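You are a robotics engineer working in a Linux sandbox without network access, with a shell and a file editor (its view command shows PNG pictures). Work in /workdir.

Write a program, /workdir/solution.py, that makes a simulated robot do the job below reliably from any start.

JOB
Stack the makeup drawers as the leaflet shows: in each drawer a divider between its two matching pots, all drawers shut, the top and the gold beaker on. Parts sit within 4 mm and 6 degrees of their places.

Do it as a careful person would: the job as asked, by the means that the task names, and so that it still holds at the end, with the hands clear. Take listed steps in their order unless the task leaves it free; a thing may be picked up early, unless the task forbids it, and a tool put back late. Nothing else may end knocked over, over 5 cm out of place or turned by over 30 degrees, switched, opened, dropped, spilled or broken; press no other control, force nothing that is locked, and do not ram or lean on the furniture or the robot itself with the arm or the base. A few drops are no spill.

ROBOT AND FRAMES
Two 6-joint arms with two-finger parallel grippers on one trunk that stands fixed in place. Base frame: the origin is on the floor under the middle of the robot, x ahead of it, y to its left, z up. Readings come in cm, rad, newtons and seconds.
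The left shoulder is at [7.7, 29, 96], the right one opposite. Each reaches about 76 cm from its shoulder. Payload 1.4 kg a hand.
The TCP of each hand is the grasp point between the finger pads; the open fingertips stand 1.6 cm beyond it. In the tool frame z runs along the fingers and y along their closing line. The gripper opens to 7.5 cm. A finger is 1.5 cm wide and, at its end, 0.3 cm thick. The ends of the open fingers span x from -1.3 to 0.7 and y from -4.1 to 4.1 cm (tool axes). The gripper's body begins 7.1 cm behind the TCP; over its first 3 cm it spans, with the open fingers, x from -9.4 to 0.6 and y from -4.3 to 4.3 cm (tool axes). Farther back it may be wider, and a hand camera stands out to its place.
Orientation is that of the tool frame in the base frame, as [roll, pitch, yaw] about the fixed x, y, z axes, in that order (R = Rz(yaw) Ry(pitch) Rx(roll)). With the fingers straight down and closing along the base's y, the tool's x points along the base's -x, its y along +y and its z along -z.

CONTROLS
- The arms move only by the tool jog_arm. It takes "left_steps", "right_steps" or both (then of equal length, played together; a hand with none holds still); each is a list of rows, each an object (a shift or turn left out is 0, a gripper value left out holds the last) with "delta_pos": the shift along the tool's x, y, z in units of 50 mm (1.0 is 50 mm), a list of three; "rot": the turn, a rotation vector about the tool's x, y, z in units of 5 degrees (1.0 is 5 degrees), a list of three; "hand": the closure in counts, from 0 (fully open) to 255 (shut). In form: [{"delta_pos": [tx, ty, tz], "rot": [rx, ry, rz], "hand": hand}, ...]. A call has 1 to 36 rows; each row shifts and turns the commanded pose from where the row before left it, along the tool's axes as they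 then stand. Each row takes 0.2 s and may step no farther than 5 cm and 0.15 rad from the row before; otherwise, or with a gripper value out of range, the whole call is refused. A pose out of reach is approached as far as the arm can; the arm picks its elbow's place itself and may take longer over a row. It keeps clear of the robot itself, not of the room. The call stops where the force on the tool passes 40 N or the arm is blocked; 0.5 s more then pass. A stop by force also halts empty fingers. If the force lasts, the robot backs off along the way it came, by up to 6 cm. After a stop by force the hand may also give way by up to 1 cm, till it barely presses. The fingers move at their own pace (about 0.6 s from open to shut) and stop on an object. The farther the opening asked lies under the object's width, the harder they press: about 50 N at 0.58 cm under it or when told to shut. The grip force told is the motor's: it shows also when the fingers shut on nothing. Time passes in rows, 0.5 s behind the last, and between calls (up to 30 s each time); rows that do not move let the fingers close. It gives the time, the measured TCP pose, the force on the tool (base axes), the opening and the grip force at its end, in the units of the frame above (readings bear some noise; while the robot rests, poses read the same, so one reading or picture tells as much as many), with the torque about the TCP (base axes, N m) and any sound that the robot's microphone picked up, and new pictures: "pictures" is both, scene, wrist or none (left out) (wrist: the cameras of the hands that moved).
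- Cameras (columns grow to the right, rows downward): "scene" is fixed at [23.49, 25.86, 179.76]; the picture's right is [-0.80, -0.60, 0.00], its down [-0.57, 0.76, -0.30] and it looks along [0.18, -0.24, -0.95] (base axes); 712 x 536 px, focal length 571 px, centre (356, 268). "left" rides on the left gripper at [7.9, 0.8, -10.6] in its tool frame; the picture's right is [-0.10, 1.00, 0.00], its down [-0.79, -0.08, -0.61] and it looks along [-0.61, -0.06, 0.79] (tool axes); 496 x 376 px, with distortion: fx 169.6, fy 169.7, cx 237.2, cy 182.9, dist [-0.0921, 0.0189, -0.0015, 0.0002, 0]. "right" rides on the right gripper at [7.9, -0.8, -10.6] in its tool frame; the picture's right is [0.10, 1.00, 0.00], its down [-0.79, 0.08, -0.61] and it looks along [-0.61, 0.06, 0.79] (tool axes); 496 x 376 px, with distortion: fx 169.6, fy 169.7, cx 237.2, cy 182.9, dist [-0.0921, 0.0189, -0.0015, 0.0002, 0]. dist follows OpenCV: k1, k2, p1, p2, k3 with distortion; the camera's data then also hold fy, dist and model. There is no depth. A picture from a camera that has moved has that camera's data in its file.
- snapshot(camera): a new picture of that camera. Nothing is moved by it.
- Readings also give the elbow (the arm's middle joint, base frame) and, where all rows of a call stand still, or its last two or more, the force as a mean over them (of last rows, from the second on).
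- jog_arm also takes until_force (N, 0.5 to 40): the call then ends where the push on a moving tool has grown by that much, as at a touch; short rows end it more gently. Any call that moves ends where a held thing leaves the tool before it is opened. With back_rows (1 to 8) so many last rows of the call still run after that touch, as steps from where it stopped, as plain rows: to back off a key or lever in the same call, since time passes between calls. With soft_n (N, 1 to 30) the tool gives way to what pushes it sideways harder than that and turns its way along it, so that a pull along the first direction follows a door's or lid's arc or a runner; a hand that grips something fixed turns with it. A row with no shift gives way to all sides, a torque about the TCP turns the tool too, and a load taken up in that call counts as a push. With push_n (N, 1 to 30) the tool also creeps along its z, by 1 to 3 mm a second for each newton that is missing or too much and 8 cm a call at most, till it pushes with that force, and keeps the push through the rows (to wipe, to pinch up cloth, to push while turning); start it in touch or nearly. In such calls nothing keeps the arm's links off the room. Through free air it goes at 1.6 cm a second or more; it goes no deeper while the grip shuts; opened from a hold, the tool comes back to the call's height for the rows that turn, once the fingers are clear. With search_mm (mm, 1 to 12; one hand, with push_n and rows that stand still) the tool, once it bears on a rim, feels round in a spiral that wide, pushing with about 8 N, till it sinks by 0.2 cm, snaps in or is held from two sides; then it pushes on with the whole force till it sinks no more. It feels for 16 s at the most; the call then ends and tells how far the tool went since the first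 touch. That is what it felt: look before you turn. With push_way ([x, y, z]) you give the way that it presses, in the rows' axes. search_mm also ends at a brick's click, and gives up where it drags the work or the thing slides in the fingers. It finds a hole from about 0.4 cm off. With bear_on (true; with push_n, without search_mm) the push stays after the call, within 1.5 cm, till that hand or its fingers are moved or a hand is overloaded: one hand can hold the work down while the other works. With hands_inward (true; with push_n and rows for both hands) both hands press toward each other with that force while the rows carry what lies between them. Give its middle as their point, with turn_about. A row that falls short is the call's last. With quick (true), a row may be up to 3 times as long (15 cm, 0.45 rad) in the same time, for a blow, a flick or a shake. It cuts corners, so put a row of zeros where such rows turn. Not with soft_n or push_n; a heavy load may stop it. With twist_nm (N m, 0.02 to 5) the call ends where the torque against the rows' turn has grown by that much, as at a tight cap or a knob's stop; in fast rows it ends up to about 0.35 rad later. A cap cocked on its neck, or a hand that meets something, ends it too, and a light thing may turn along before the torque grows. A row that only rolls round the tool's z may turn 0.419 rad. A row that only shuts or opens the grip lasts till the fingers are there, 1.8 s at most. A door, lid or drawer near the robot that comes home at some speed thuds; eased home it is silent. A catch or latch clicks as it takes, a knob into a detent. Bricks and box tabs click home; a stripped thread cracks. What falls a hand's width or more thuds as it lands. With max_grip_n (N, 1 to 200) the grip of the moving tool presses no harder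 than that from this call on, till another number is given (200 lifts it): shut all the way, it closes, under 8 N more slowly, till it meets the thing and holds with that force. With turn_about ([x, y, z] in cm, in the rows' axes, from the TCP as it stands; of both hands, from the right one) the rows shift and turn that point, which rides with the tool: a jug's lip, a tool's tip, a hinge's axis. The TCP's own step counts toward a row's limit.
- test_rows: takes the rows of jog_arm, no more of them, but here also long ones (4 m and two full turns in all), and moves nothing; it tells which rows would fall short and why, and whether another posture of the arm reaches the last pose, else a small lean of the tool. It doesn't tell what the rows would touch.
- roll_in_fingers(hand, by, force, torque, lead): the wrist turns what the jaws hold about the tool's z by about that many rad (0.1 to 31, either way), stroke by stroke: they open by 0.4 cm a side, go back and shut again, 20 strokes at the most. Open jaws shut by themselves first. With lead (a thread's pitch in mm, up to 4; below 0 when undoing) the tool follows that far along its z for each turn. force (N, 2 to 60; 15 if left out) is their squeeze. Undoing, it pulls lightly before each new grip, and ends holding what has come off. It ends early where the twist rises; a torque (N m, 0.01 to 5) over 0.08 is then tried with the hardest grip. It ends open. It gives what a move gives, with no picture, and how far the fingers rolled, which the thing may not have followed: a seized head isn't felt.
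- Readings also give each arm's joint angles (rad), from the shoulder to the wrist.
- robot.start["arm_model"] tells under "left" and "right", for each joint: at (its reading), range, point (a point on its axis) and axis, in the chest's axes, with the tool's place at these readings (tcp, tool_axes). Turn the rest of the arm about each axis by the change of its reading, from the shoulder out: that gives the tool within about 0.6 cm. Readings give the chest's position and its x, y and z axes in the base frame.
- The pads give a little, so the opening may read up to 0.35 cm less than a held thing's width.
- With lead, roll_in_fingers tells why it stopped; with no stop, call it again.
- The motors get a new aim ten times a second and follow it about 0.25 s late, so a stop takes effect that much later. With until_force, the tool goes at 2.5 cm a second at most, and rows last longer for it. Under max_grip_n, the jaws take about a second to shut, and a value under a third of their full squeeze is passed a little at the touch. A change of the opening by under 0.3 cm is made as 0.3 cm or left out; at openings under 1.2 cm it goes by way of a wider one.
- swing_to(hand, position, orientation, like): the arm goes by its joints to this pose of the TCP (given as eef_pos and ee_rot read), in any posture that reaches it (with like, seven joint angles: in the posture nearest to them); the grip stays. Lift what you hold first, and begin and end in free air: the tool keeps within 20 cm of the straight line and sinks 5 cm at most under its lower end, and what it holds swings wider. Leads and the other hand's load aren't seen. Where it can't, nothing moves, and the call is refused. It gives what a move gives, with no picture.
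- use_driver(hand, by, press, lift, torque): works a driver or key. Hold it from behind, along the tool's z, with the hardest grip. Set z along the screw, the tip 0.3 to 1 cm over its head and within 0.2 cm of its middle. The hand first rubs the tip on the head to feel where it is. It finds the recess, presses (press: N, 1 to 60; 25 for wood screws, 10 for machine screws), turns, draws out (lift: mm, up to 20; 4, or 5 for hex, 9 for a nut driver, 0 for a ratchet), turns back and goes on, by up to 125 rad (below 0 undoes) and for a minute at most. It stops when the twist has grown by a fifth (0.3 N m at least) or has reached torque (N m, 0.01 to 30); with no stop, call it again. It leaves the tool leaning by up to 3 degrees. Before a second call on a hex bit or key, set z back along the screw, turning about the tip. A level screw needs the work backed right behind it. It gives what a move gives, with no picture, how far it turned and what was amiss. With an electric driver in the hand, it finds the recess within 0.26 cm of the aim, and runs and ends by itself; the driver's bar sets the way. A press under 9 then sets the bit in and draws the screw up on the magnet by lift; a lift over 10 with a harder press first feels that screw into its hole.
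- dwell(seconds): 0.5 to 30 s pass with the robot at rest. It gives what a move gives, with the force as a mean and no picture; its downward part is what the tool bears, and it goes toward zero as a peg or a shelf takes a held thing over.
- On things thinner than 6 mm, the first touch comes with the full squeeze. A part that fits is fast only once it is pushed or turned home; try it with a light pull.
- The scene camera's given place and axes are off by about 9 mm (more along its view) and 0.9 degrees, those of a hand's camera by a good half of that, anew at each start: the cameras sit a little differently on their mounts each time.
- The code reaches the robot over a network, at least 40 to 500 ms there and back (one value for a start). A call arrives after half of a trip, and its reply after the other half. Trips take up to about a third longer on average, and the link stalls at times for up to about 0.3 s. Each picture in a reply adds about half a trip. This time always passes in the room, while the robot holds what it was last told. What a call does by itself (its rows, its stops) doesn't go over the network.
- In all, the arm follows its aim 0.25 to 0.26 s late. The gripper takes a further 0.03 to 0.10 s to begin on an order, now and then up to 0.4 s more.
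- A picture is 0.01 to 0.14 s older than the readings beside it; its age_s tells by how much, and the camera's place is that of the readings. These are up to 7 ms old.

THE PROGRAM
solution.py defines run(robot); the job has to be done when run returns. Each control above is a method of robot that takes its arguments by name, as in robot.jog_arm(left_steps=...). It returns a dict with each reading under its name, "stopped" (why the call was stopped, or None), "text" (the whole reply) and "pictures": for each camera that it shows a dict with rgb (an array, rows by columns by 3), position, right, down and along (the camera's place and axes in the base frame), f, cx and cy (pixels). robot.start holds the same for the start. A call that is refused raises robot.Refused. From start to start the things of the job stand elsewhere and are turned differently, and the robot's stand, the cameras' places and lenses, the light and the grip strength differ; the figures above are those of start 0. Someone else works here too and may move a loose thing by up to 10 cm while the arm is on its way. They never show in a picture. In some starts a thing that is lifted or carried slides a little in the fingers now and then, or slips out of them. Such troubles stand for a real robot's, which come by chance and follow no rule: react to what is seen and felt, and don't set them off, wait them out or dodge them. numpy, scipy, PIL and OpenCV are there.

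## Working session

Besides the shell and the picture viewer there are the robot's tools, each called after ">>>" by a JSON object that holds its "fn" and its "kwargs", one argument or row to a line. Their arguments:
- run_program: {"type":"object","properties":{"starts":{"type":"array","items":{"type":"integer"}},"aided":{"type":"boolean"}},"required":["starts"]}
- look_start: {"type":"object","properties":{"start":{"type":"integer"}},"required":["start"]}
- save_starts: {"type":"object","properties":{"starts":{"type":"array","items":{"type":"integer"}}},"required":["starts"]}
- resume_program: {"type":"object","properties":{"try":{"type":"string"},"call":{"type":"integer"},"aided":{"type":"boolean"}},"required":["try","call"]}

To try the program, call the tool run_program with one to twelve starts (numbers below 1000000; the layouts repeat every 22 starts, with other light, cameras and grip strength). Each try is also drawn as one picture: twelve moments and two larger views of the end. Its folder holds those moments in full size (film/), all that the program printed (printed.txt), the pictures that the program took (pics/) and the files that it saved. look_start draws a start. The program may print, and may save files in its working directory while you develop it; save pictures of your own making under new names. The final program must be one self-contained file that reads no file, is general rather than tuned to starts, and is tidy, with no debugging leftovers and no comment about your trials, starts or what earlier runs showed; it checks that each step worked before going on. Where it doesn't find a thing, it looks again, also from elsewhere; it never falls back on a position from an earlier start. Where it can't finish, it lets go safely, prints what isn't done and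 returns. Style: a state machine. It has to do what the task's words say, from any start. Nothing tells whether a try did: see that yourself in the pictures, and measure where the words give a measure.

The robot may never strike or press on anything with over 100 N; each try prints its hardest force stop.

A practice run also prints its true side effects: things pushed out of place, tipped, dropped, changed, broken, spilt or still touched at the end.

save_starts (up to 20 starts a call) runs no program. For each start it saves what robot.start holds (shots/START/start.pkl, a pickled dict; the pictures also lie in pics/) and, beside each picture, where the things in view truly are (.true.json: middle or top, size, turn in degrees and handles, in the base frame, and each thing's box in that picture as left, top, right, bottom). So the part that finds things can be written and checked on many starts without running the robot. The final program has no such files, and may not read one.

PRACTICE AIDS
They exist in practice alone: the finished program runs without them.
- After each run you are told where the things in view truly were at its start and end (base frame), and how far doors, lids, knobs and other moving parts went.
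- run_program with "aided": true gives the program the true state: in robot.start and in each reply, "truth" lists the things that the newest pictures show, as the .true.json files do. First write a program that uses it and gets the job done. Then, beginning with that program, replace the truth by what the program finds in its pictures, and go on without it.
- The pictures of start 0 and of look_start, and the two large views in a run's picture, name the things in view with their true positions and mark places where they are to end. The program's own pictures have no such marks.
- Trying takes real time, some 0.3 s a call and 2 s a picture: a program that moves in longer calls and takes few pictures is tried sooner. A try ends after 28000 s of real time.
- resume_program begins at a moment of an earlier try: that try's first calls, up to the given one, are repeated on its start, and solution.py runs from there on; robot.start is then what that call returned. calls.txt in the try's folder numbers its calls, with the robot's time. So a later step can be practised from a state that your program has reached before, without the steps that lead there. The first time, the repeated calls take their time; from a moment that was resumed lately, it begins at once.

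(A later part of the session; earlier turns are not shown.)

View /workdir/tmp/a.png

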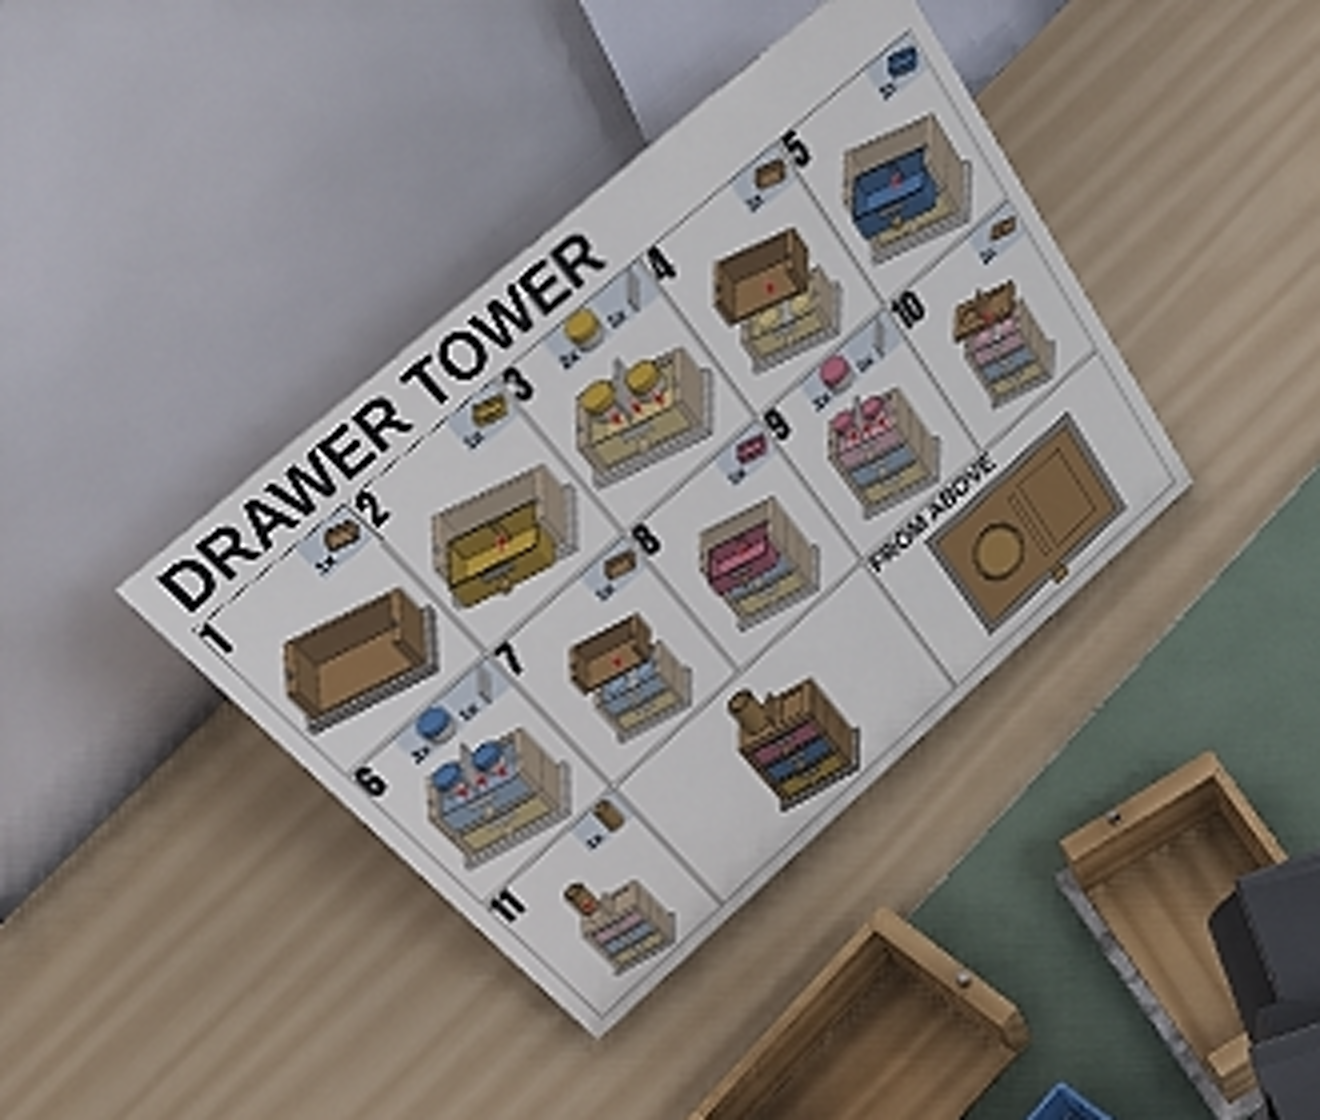

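View /workdir/tmp/b.png

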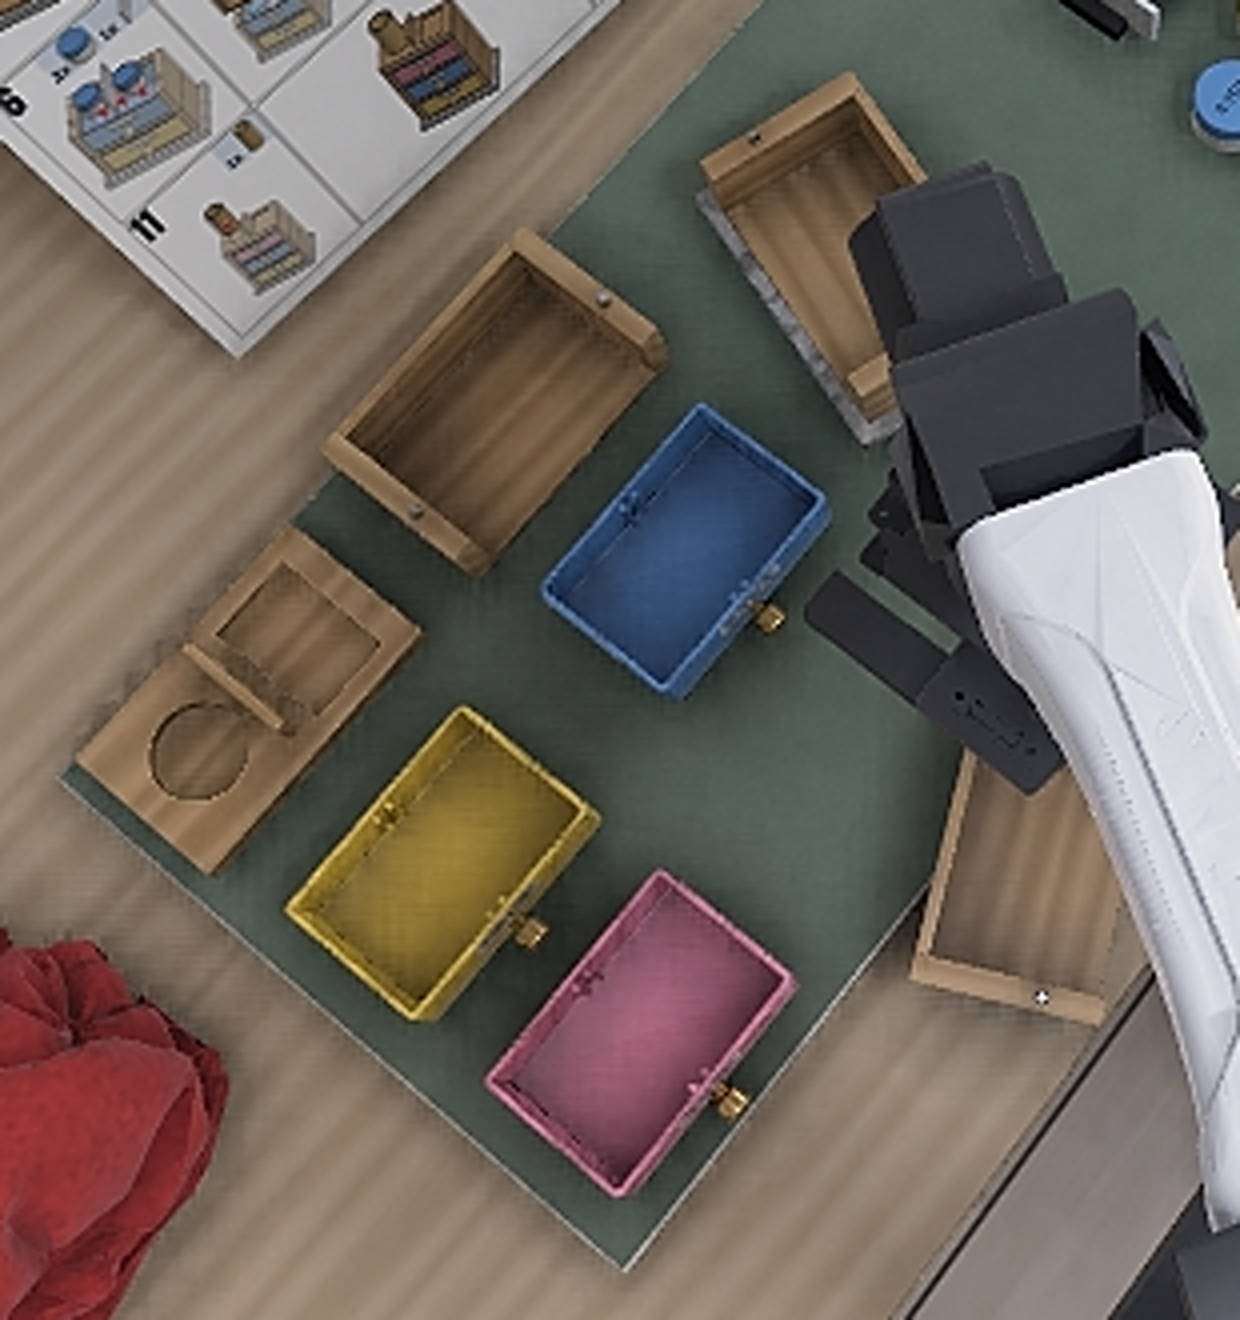

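View /workdir/tmp/c.png

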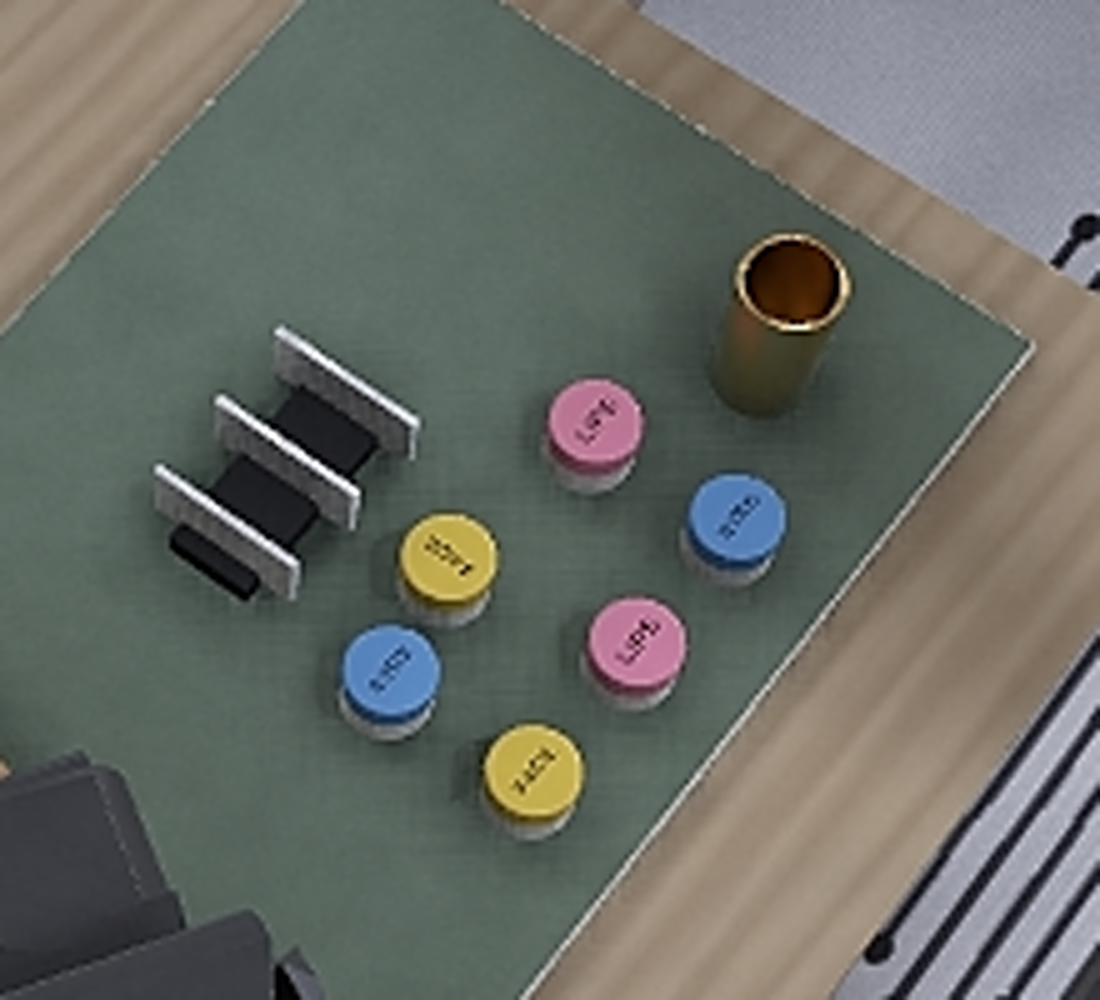

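View /workdir/tmp/m0.png

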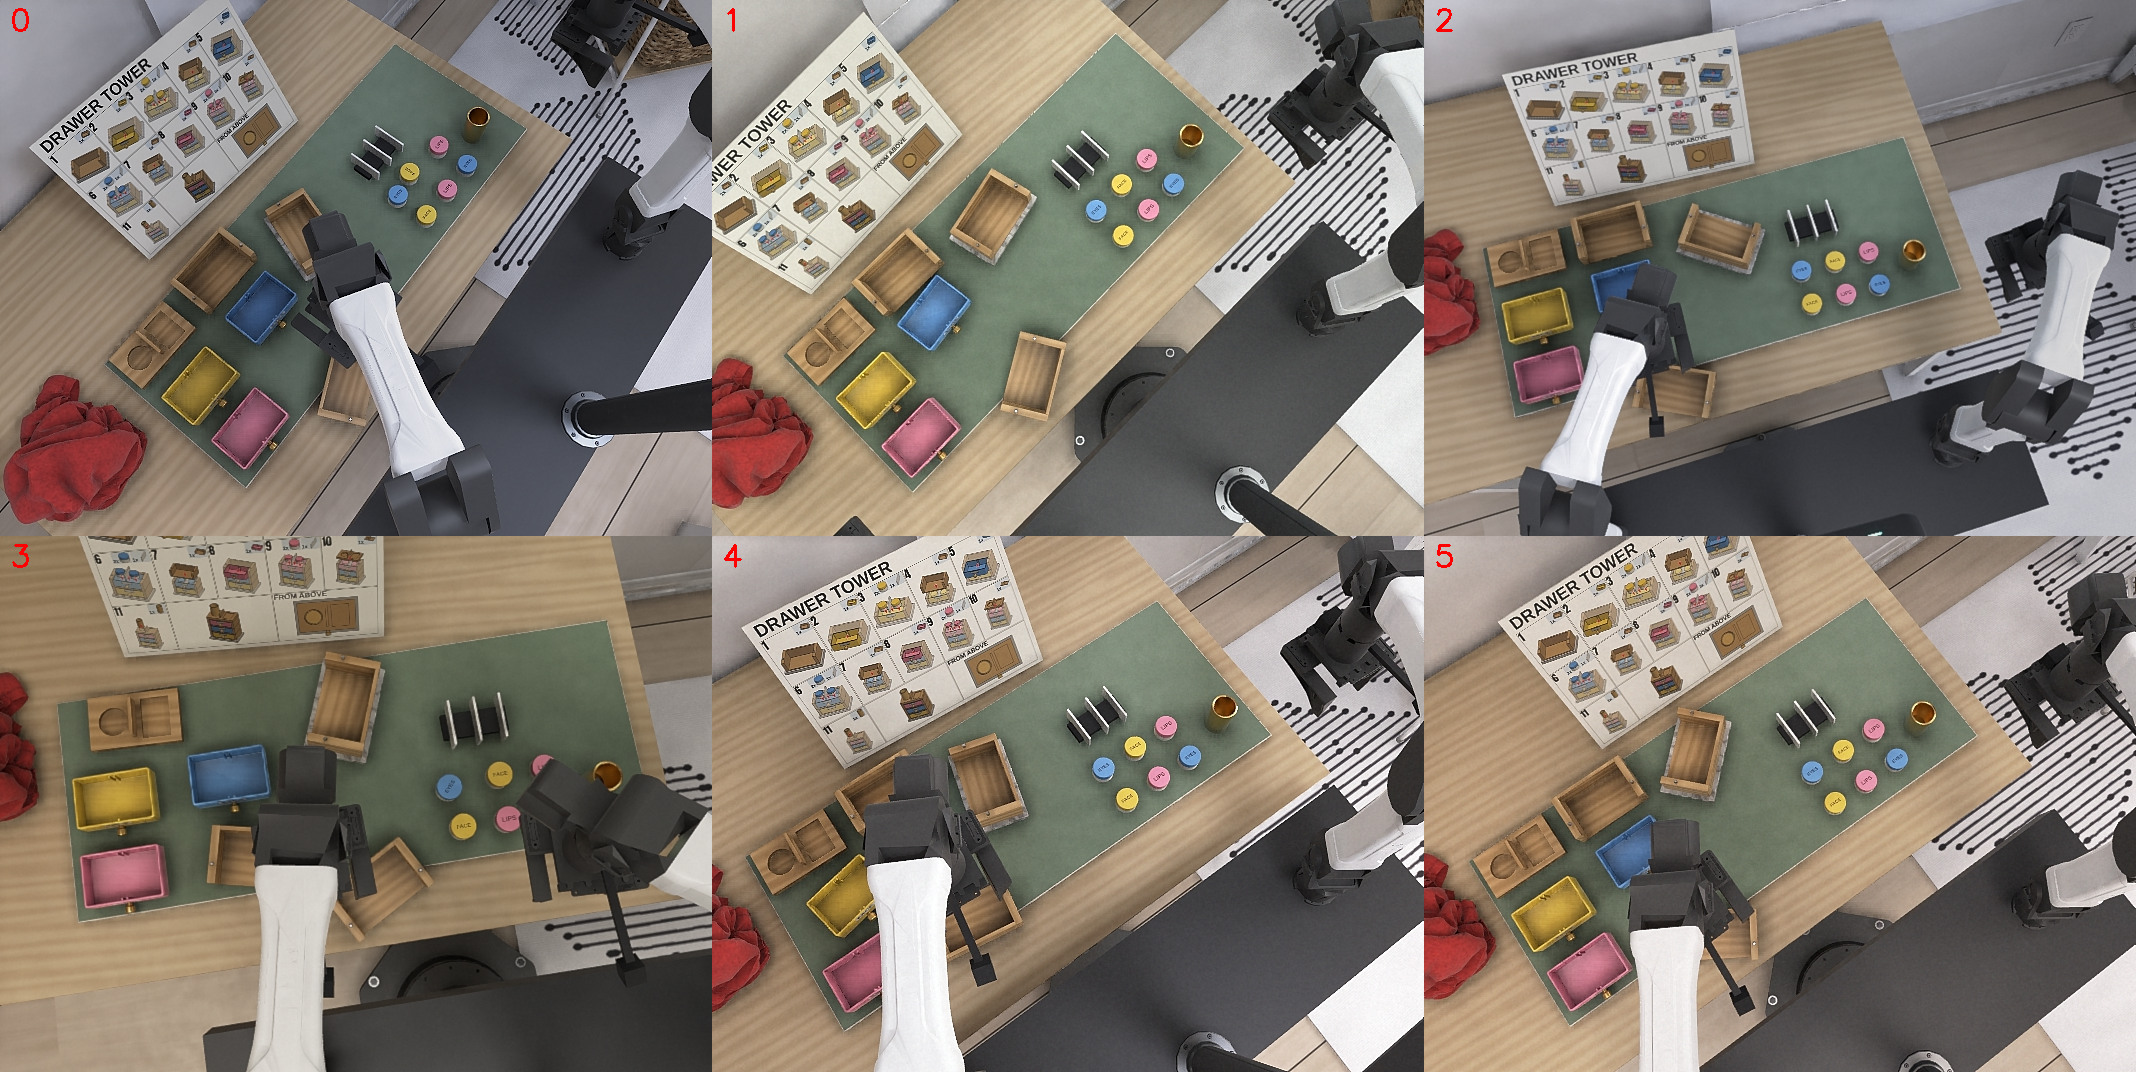

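View /workdir/tmp/m1.png

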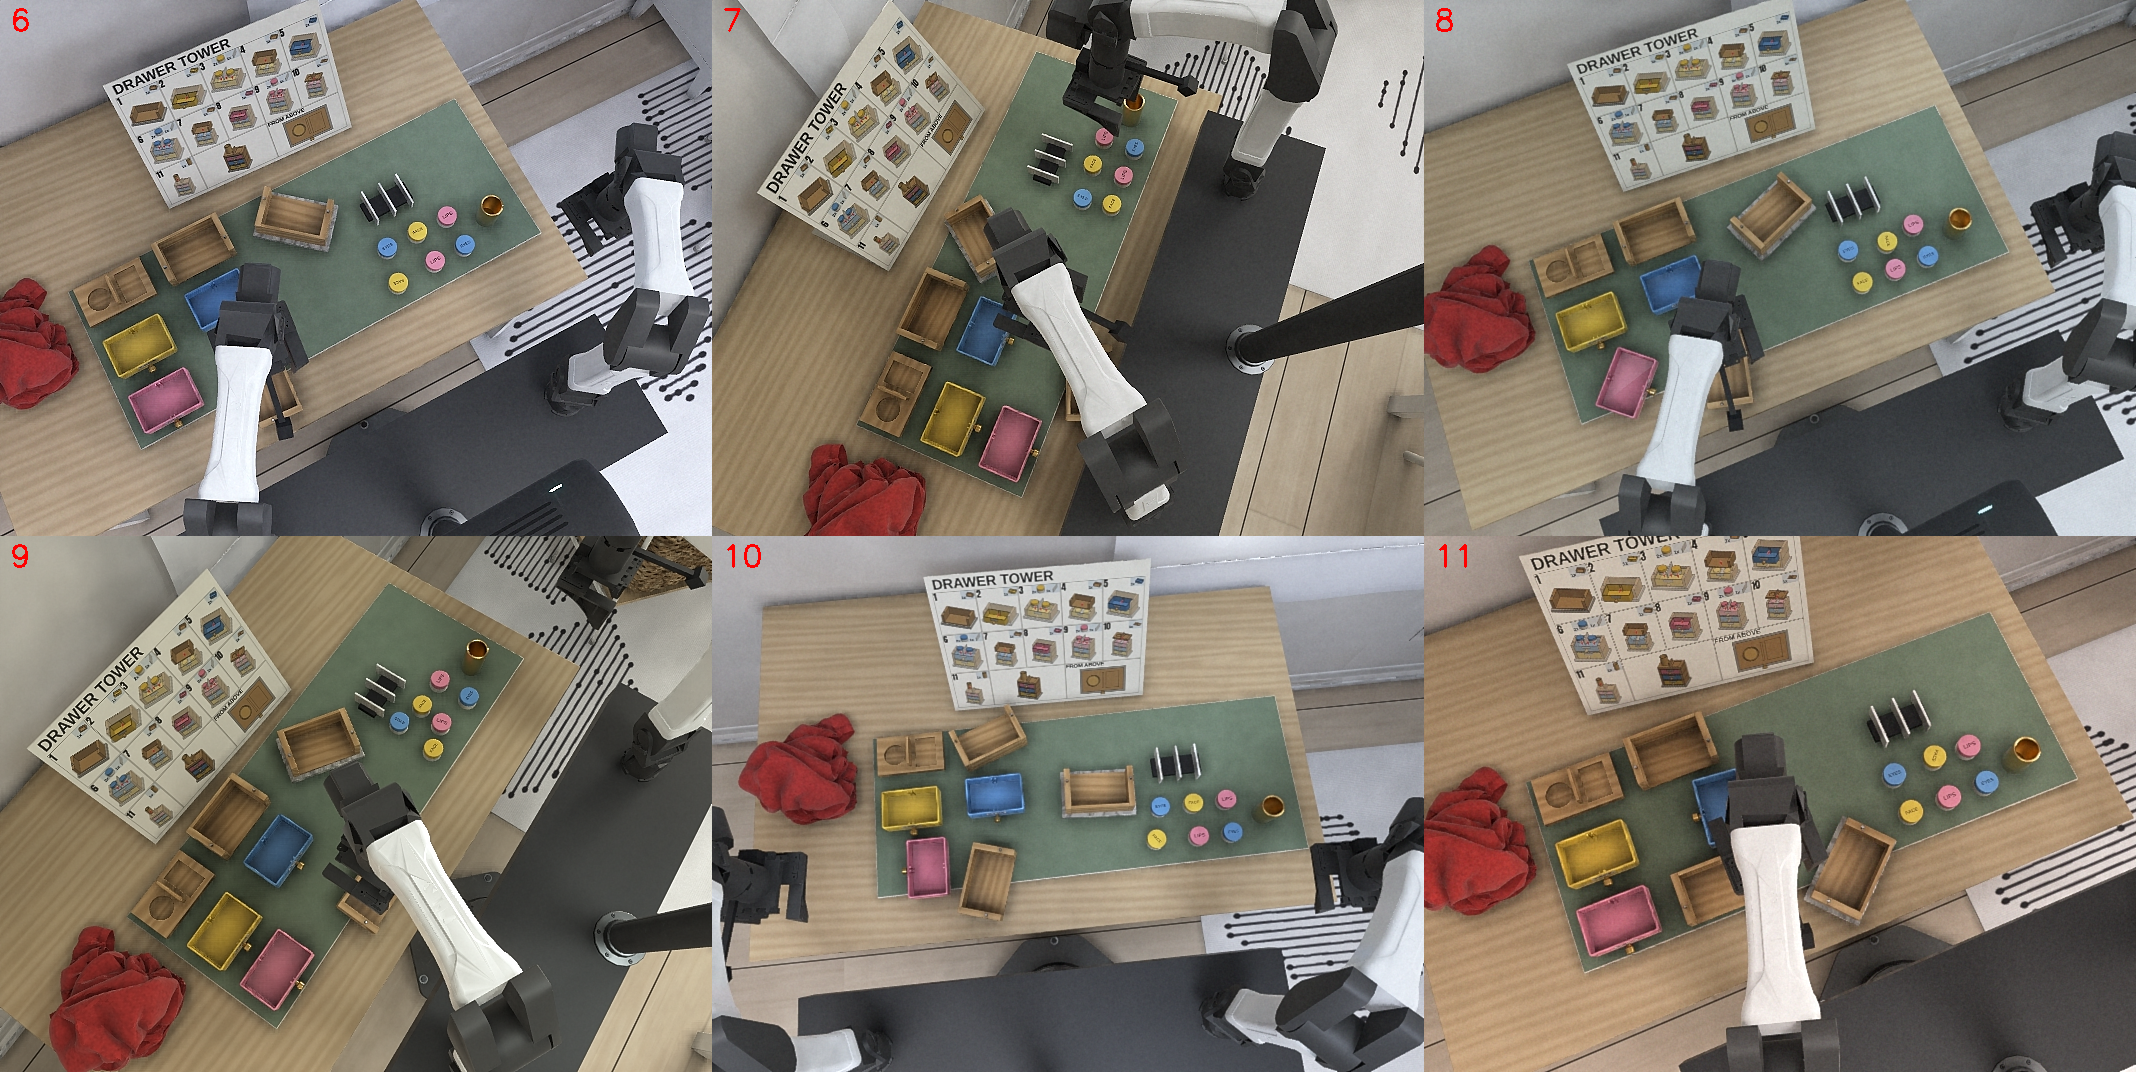

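View /workdir/tmp/m2.png

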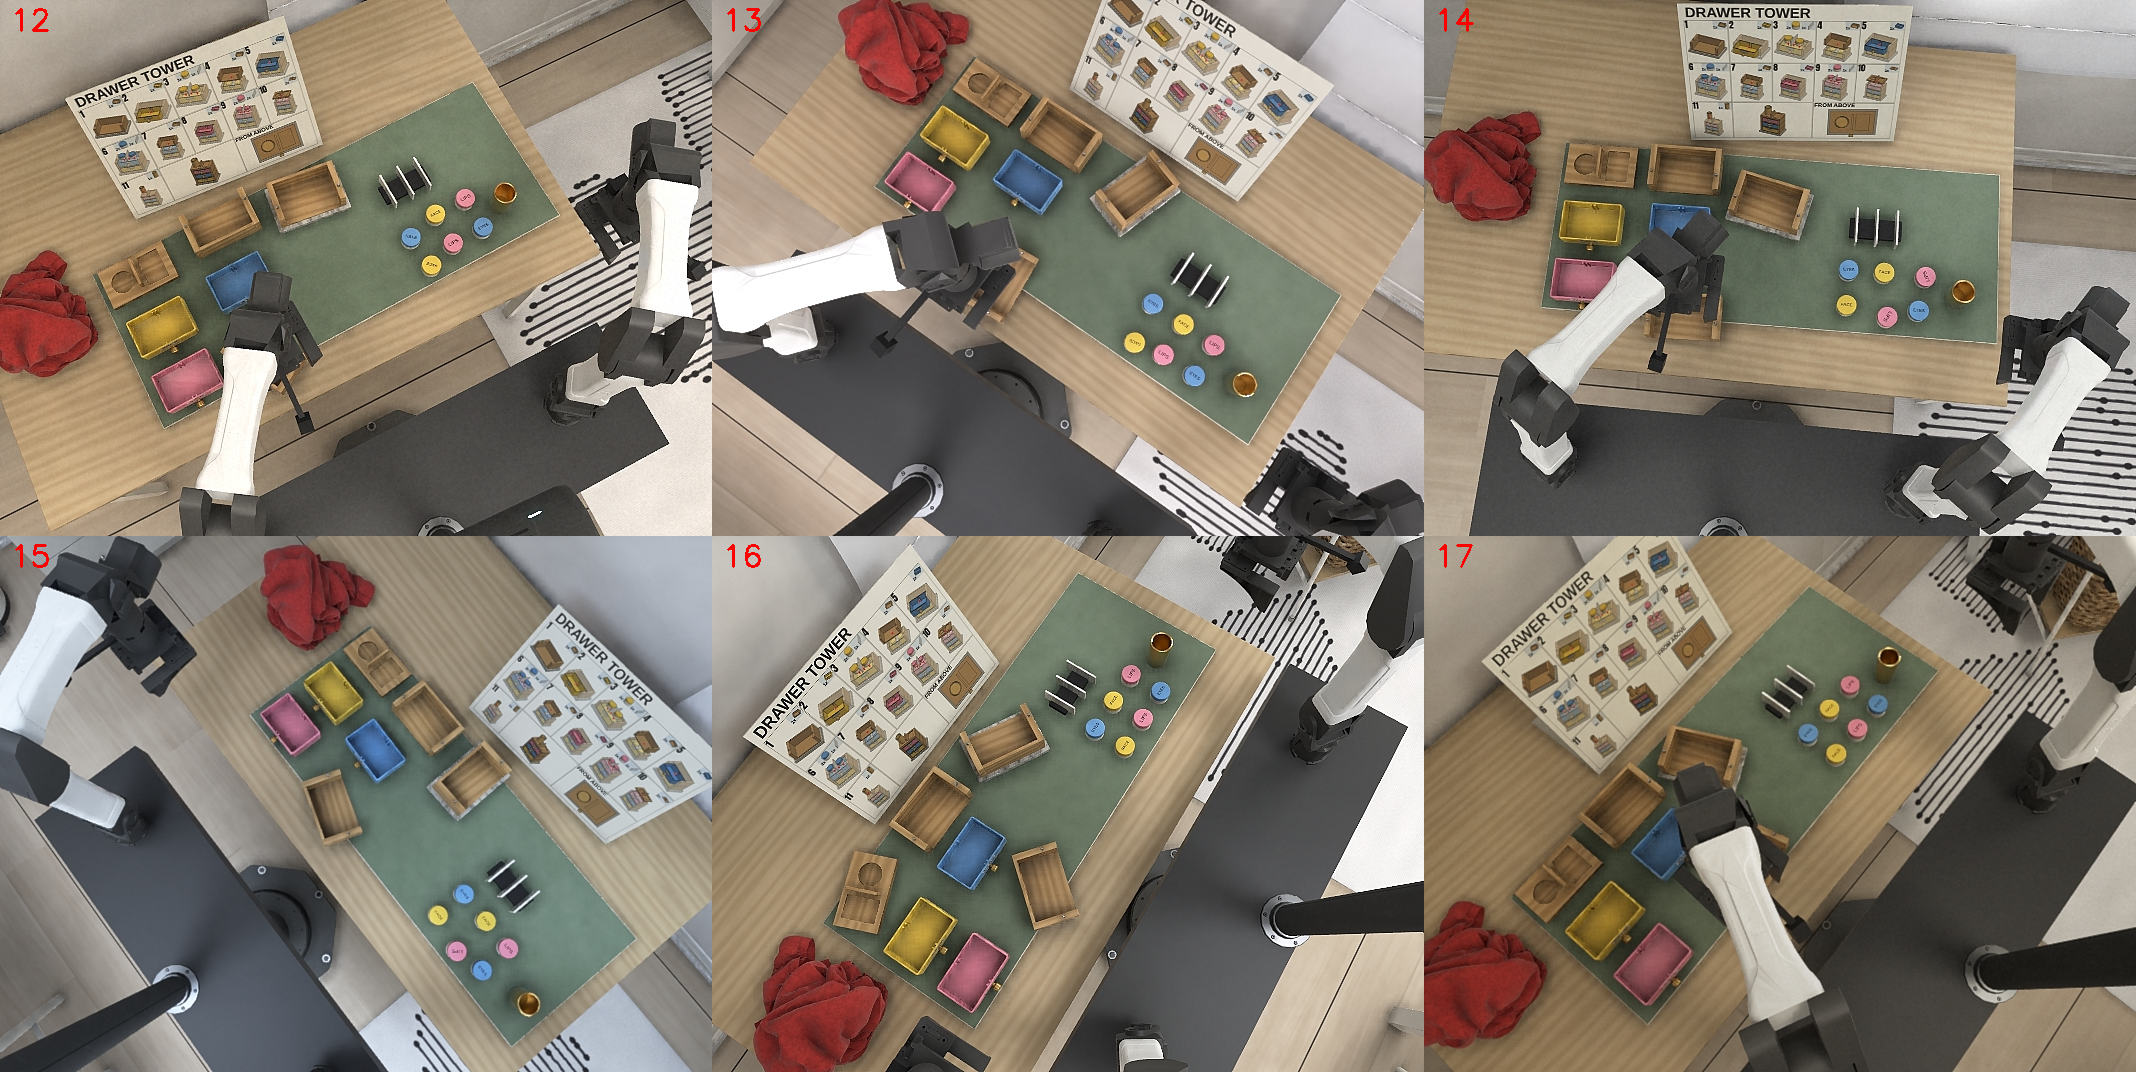

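View /workdir/tmp/m3.png

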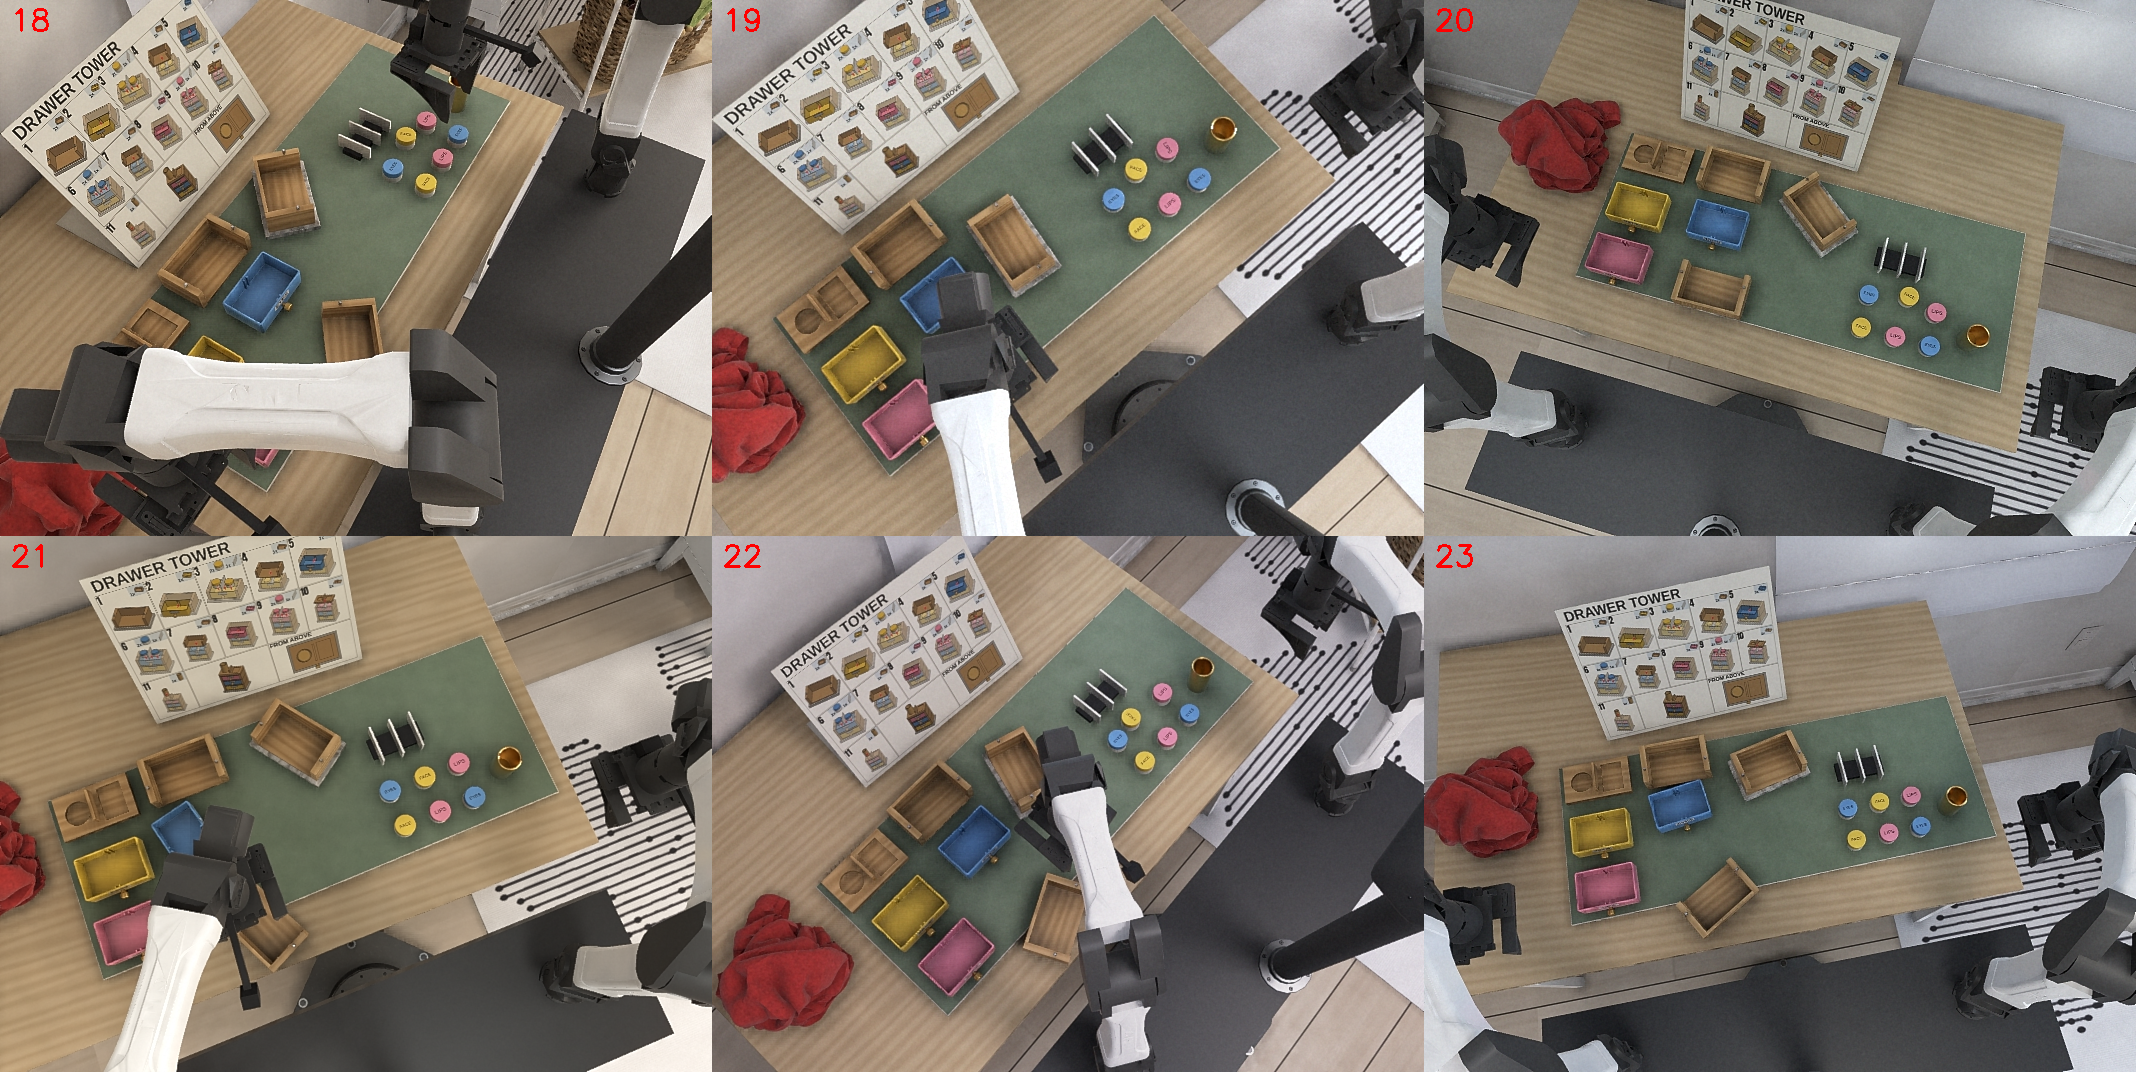

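```bash
cd /workdir; python3 -c "
import json,glob,pickle
for i in range(24):
    d={}
    for c in ['scene','left','right']:
        for t in json.load(open(f'shots/{i}/pics/000_{c}.true.json'))['things']:
            d[(t['name'],tuple(t['centre']))]=t
    s=''
    for k,t in sorted(d.items()):
        if any(w in k[0] for w in ['base','frame','top','beak']) : s+=' %s %s y%d t%d |'%(k[0].split()[-1],t['centre'],t['yaw'],t['tilt'])
    print(i,s)
for i in [1,2,3,7,22]:
    d={}
    for c in ['scene','left','right']:
        for t in json.load(open(f'shots/{i}/pics/000_{c}.true.json'))['things']:
            d[(t['name'],tuple(t['centre']))]=t
    print(i,[(k[0][-8:],t['centre'][:2],t['yaw']) for k,t in sorted(d.items()) if not any(w in k[0] for w in ['base','frame','top'])])
"
```

```text
0  base [54.3, 0.4, 78.1] y161 t0 | frame [30.4, 17.6, 77.2] y-66 t5 | frame [63.4, 16.6, 77.5] y-91 t0 | top [63.6, 34.1, 76.7] y-91 t0 |
1  base [59.4, -3.7, 78.1] y-76 t0 | frame [32.8, 11.3, 77.4] y121 t6 | frame [63.7, 16.0, 77.5] y-89 t0 | top [63.3, 33.5, 76.7] y-89 t0 |
2  base [56.8, -2.4, 78.1] y56 t0 | frame [30.3, 13.6, 77.2] y-115 t4 | frame [64.0, 18.0, 77.5] y-90 t0 | top [64.0, 35.5, 76.7] y-90 t0 |
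3  base [60.6, 17.8, 78.1] y160 t0 | frame [32.0, 16.9, 77.3] y-61 t5 | frame [39.3, 33.9, 77.5] y-102 t0 | top [63.8, 50.5, 76.7] y-91 t0 |
4  base [51.8, 1.7, 78.1] y165 t0 | frame [33.4, 16.4, 77.5] y81 t0 | frame [60.5, 17.1, 77.5] y-90 t0 | top [60.6, 34.6, 76.7] y-90 t0 |
5  base [61.1, -0.5, 78.1] y133 t0 | frame [32.1, 14.6, 77.3] y-122 t5 | frame [64.0, 18.0, 77.5] y-90 t0 | top [64.0, 35.5, 76.7] y-90 t0 |
6  base [61.0, -3.2, 78.1] y51 t0 | frame [33.4, 16.1, 77.4] y177 t6 | frame [64.2, 17.5, 77.5] y-89 t0 | top [63.8, 35.0, 76.7] y-89 t0 |
7  base [50.8, -4.6, 78.1] y142 t0 | frame [20.3, 15.0, 77.2] y-70 t5 | frame [54.0, 12.5, 77.5] y-91 t0 | top [54.5, 29.9, 76.7] y-91 t0 |
8  base [58.4, -4.7, 78.1] y113 t0 | frame [33.3, 14.6, 77.4] y167 t6 | frame [64.0, 18.0, 77.5] y-90 t0 | top [64.0, 35.5, 76.7] y-90 t0 |
9  base [59.1, -3.7, 78.1] y-125 t0 | frame [33.8, 14.0, 77.3] y-91 t9 | frame [64.9, 18.2, 77.5] y-90 t0 | top [65.0, 35.7, 76.7] y-90 t0 |
10  base [50.9, -14.5, 78.1] y87 t0 | frame [34.3, 9.8, 77.5] y-16 t0 | frame [65.0, 7.6, 77.5] y112 t0 | top [63.6, 24.8, 76.7] y-89 t0 |
11  base [33.4, 8.1, 78.0] y132 t5 | frame [39.2, 28.8, 77.5] y-91 t0 | frame [64.2, 28.4, 77.5] y-91 t0 | top [64.5, 45.9, 76.7] y-91 t0 |
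12  base [65.5, -7.5, 78.1] y-96 t0 | frame [39.8, 14.0, 77.5] y30 t0 | frame [68.3, 10.6, 77.5] y90 t0 | top [66.3, 30.0, 76.7] y-88 t0 |
13  base [62.6, -1.0, 78.1] y162 t0 | frame [33.1, 11.0, 77.4] y5 t6 | frame [64.0, 18.0, 77.5] y-90 t0 | top [64.0, 35.5, 76.7] y-90 t0 |
14  base [58.8, -1.7, 78.1] y-102 t0 | frame [34.8, 12.6, 77.5] y-88 t0 | frame [64.4, 15.8, 77.5] y-89 t0 | top [64.2, 33.3, 76.7] y-89 t0 |
15  base [66.8, -3.8, 78.1] y2 t0 | frame [39.8, 9.8, 77.5] y71 t0 | frame [68.3, 12.4, 77.5] y-90 t0 | top [68.4, 29.9, 76.7] y-90 t0 |
16  base [56.1, -3.3, 78.1] y59 t0 | frame [33.8, 16.2, 77.5] y-40 t0 | frame [60.1, 15.4, 77.5] y-92 t0 | top [61.9, 34.9, 76.7] y111 t0 |
17  base [58.7, 0.4, 78.1] y-153 t0 | frame [37.4, 10.1, 77.5] y-75 t0 | frame [63.6, 17.1, 77.5] y-89 t0 | top [63.3, 34.6, 76.7] y-89 t0 |
18  base [55.5, -6.1, 78.1] y-46 t0 | frame [29.7, 13.8, 77.5] y127 t6 | frame [59.4, 12.4, 77.5] y-91 t0 | top [59.7, 29.9, 76.7] y-91 t0 |
19  base [52.1, 1.2, 78.1] y-6 t0 | frame [38.7, 18.1, 77.5] y9 t0 | frame [65.1, 16.3, 77.5] y-91 t0 | top [65.3, 33.8, 76.7] y-91 t0 |
20  base [60.1, -1.8, 78.1] y51 t0 | frame [38.1, 15.0, 77.5] y91 t0 | frame [63.7, 18.0, 77.5] y-90 t0 | top [63.7, 35.5, 76.7] y-90 t0 |
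21  base [61.4, -4.7, 78.1] y-143 t0 | frame [31.9, 12.6, 77.3] y26 t5 | frame [63.7, 16.8, 77.5] y-89 t0 | top [63.3, 34.3, 76.7] y-89 t0 |
22  base [54.3, 0.4, 78.1] y161 t0 | frame [30.4, 17.6, 77.2] y-66 t5 | frame [63.4, 16.6, 77.5] y-91 t0 | top [63.6, 34.1, 76.7] y-91 t0 |
23  base [59.4, -3.7, 78.1] y-76 t0 | frame [32.8, 11.3, 77.4] y121 t6 | frame [63.7, 16.0, 77.5] y-89 t0 | top [63.3, 33.5, 76.7] y-89 t0 |
1 [(' divider', [55.5, -19.2], -89.0), (' divider', [55.6, -23.2], -89.0), (' divider', [55.7, -27.2], -89.0), ('adow pot', [39.8, -32.6], -89.0), ('adow pot', [46.5, -18.4], -89.0), ('balm pot', [39.5, -18.6], -89.0), ('balm pot', [46.7, -25.4], -89.0), ('balm pot', [39.7, -25.6], -89.0), ('balm pot', [46.8, -32.4], -89.0), ('p drawer', [38.2, 32.9], -89.0), ('p drawer', [50.0, 33.2], -89.0), ('p drawer', [52.8, 16.2], -81.0)]
2 [(' divider', [55.0, -25.0], -90.0), (' divider', [55.0, -21.0], -90.0), (' divider', [55.0, -17.0], -90.0), ('adow pot', [39.0, -30.0], -90.0), ('adow pot', [46.0, -16.0], -90.0), ('balm pot', [39.0, -16.0], -90.0), ('balm pot', [46.0, -23.0], -90.0), ('balm pot', [39.0, -23.0], -90.0), ('balm pot', [46.0, -30.0], -90.0), ('p drawer', [38.9, 35.5], -90.0), ('p drawer', [50.7, 35.5], -90.0), ('p drawer', [51.5, 18.0], -90.0)]
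3 [(' divider', [55.4, -2.2], -89.0), (' divider', [55.4, 1.8], -89.0), (' divider', [55.5, -6.2], -89.0), ('adow pot', [39.5, -11.3], -89.0), ('adow pot', [45.7, 3.7], -42.0), ('balm pot', [39.4, 2.7], -89.0), ('balm pot', [46.5, -4.3], -89.0), ('balm pot', [39.5, -4.3], -89.0), ('balm pot', [46.5, -11.3], -89.0), ('p drawer', [38.8, 54.2], -89.0), ('p drawer', [50.6, 54.3], -89.0), ('p drawer', [51.6, 36.8], -89.0)]
7 [(' divider', [44.0, -30.3], -91.0), (' divider', [44.1, -26.3], -91.0), (' divider', [44.2, -22.3], -91.0), ('adow pot', [27.9, -34.9], -91.0), ('adow pot', [34.4, -20.1], 176.0), ('balm pot', [28.2, -20.9], -91.0), ('balm pot', [35.1, -28.1], -91.0), ('balm pot', [28.1, -27.9], -91.0), ('balm pot', [34.9, -35.1], -91.0), ('p drawer', [29.4, 30.5], -91.0), ('p drawer', [41.2, 30.3], -91.0), ('p drawer', [41.5, 12.8], -91.0)]
22 [(' divider', [53.7, -26.3], -91.0), (' divider', [53.7, -22.3], -91.0), (' divider', [53.8, -18.3], -91.0), ('adow pot', [37.6, -31.0], -91.0), ('adow pot', [44.8, -17.1], -91.0), ('balm pot', [37.8, -17.0], -91.0), ('balm pot', [45.8, -22.5], -1.0), ('balm pot', [37.7, -24.0], -91.0), ('balm pot', [44.6, -31.1], -91.0), ('p drawer', [38.5, 34.5], -91.0), ('p drawer', [50.3, 34.3], -91.0), ('p drawer', [50.9, 16.8], -91.0)]
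```

>>> {"fn": "look_start", "kwargs": {
  "start": 10
}}

```text
t: 0.0
left_eef_pos: [29.3, 41.26, 97.63]
left_ee_rot: [3.128, -0.005, 3.141]
left_contact_force: [0.4, 0.2, 0.1]
left_ft_torque: [0.0, 0.02, 0.02]
left_width: 7.51
left_gripper_force: 0.1
left_joint angles: [-0.379, 0.101, 0.0, 1.735, 1.306, 1.585, -0.379]
left_elbow: [10.31, 31.71, 122.29]
right_eef_pos: [21.94, -50.69, 97.57]
right_ee_rot: [-3.136, -0.003, 3.14]
right_contact_force: [0.1, 0.6, 0.4]
right_ft_torque: [0.0, 0.01, -0.03]
right_width: 7.51
right_gripper_force: 0.0
right_joint angles: [-0.791, 0.068, 0.0, 1.773, 1.3, 1.576, -0.789]
right_elbow: [8.7, -32.7, 122.3]
chest position: [-0.01, 0.01, 95.98]
chest axes: [[1.0, -0.0002, 0.0], [0.0002, 1.0, 0.0], [0.0, 0.0, 1.0]]
pictures: runs/003_start10/pics/000_scene.png, runs/003_start10/pics/000_right.png, runs/003_start10/pics/000_left.png
```

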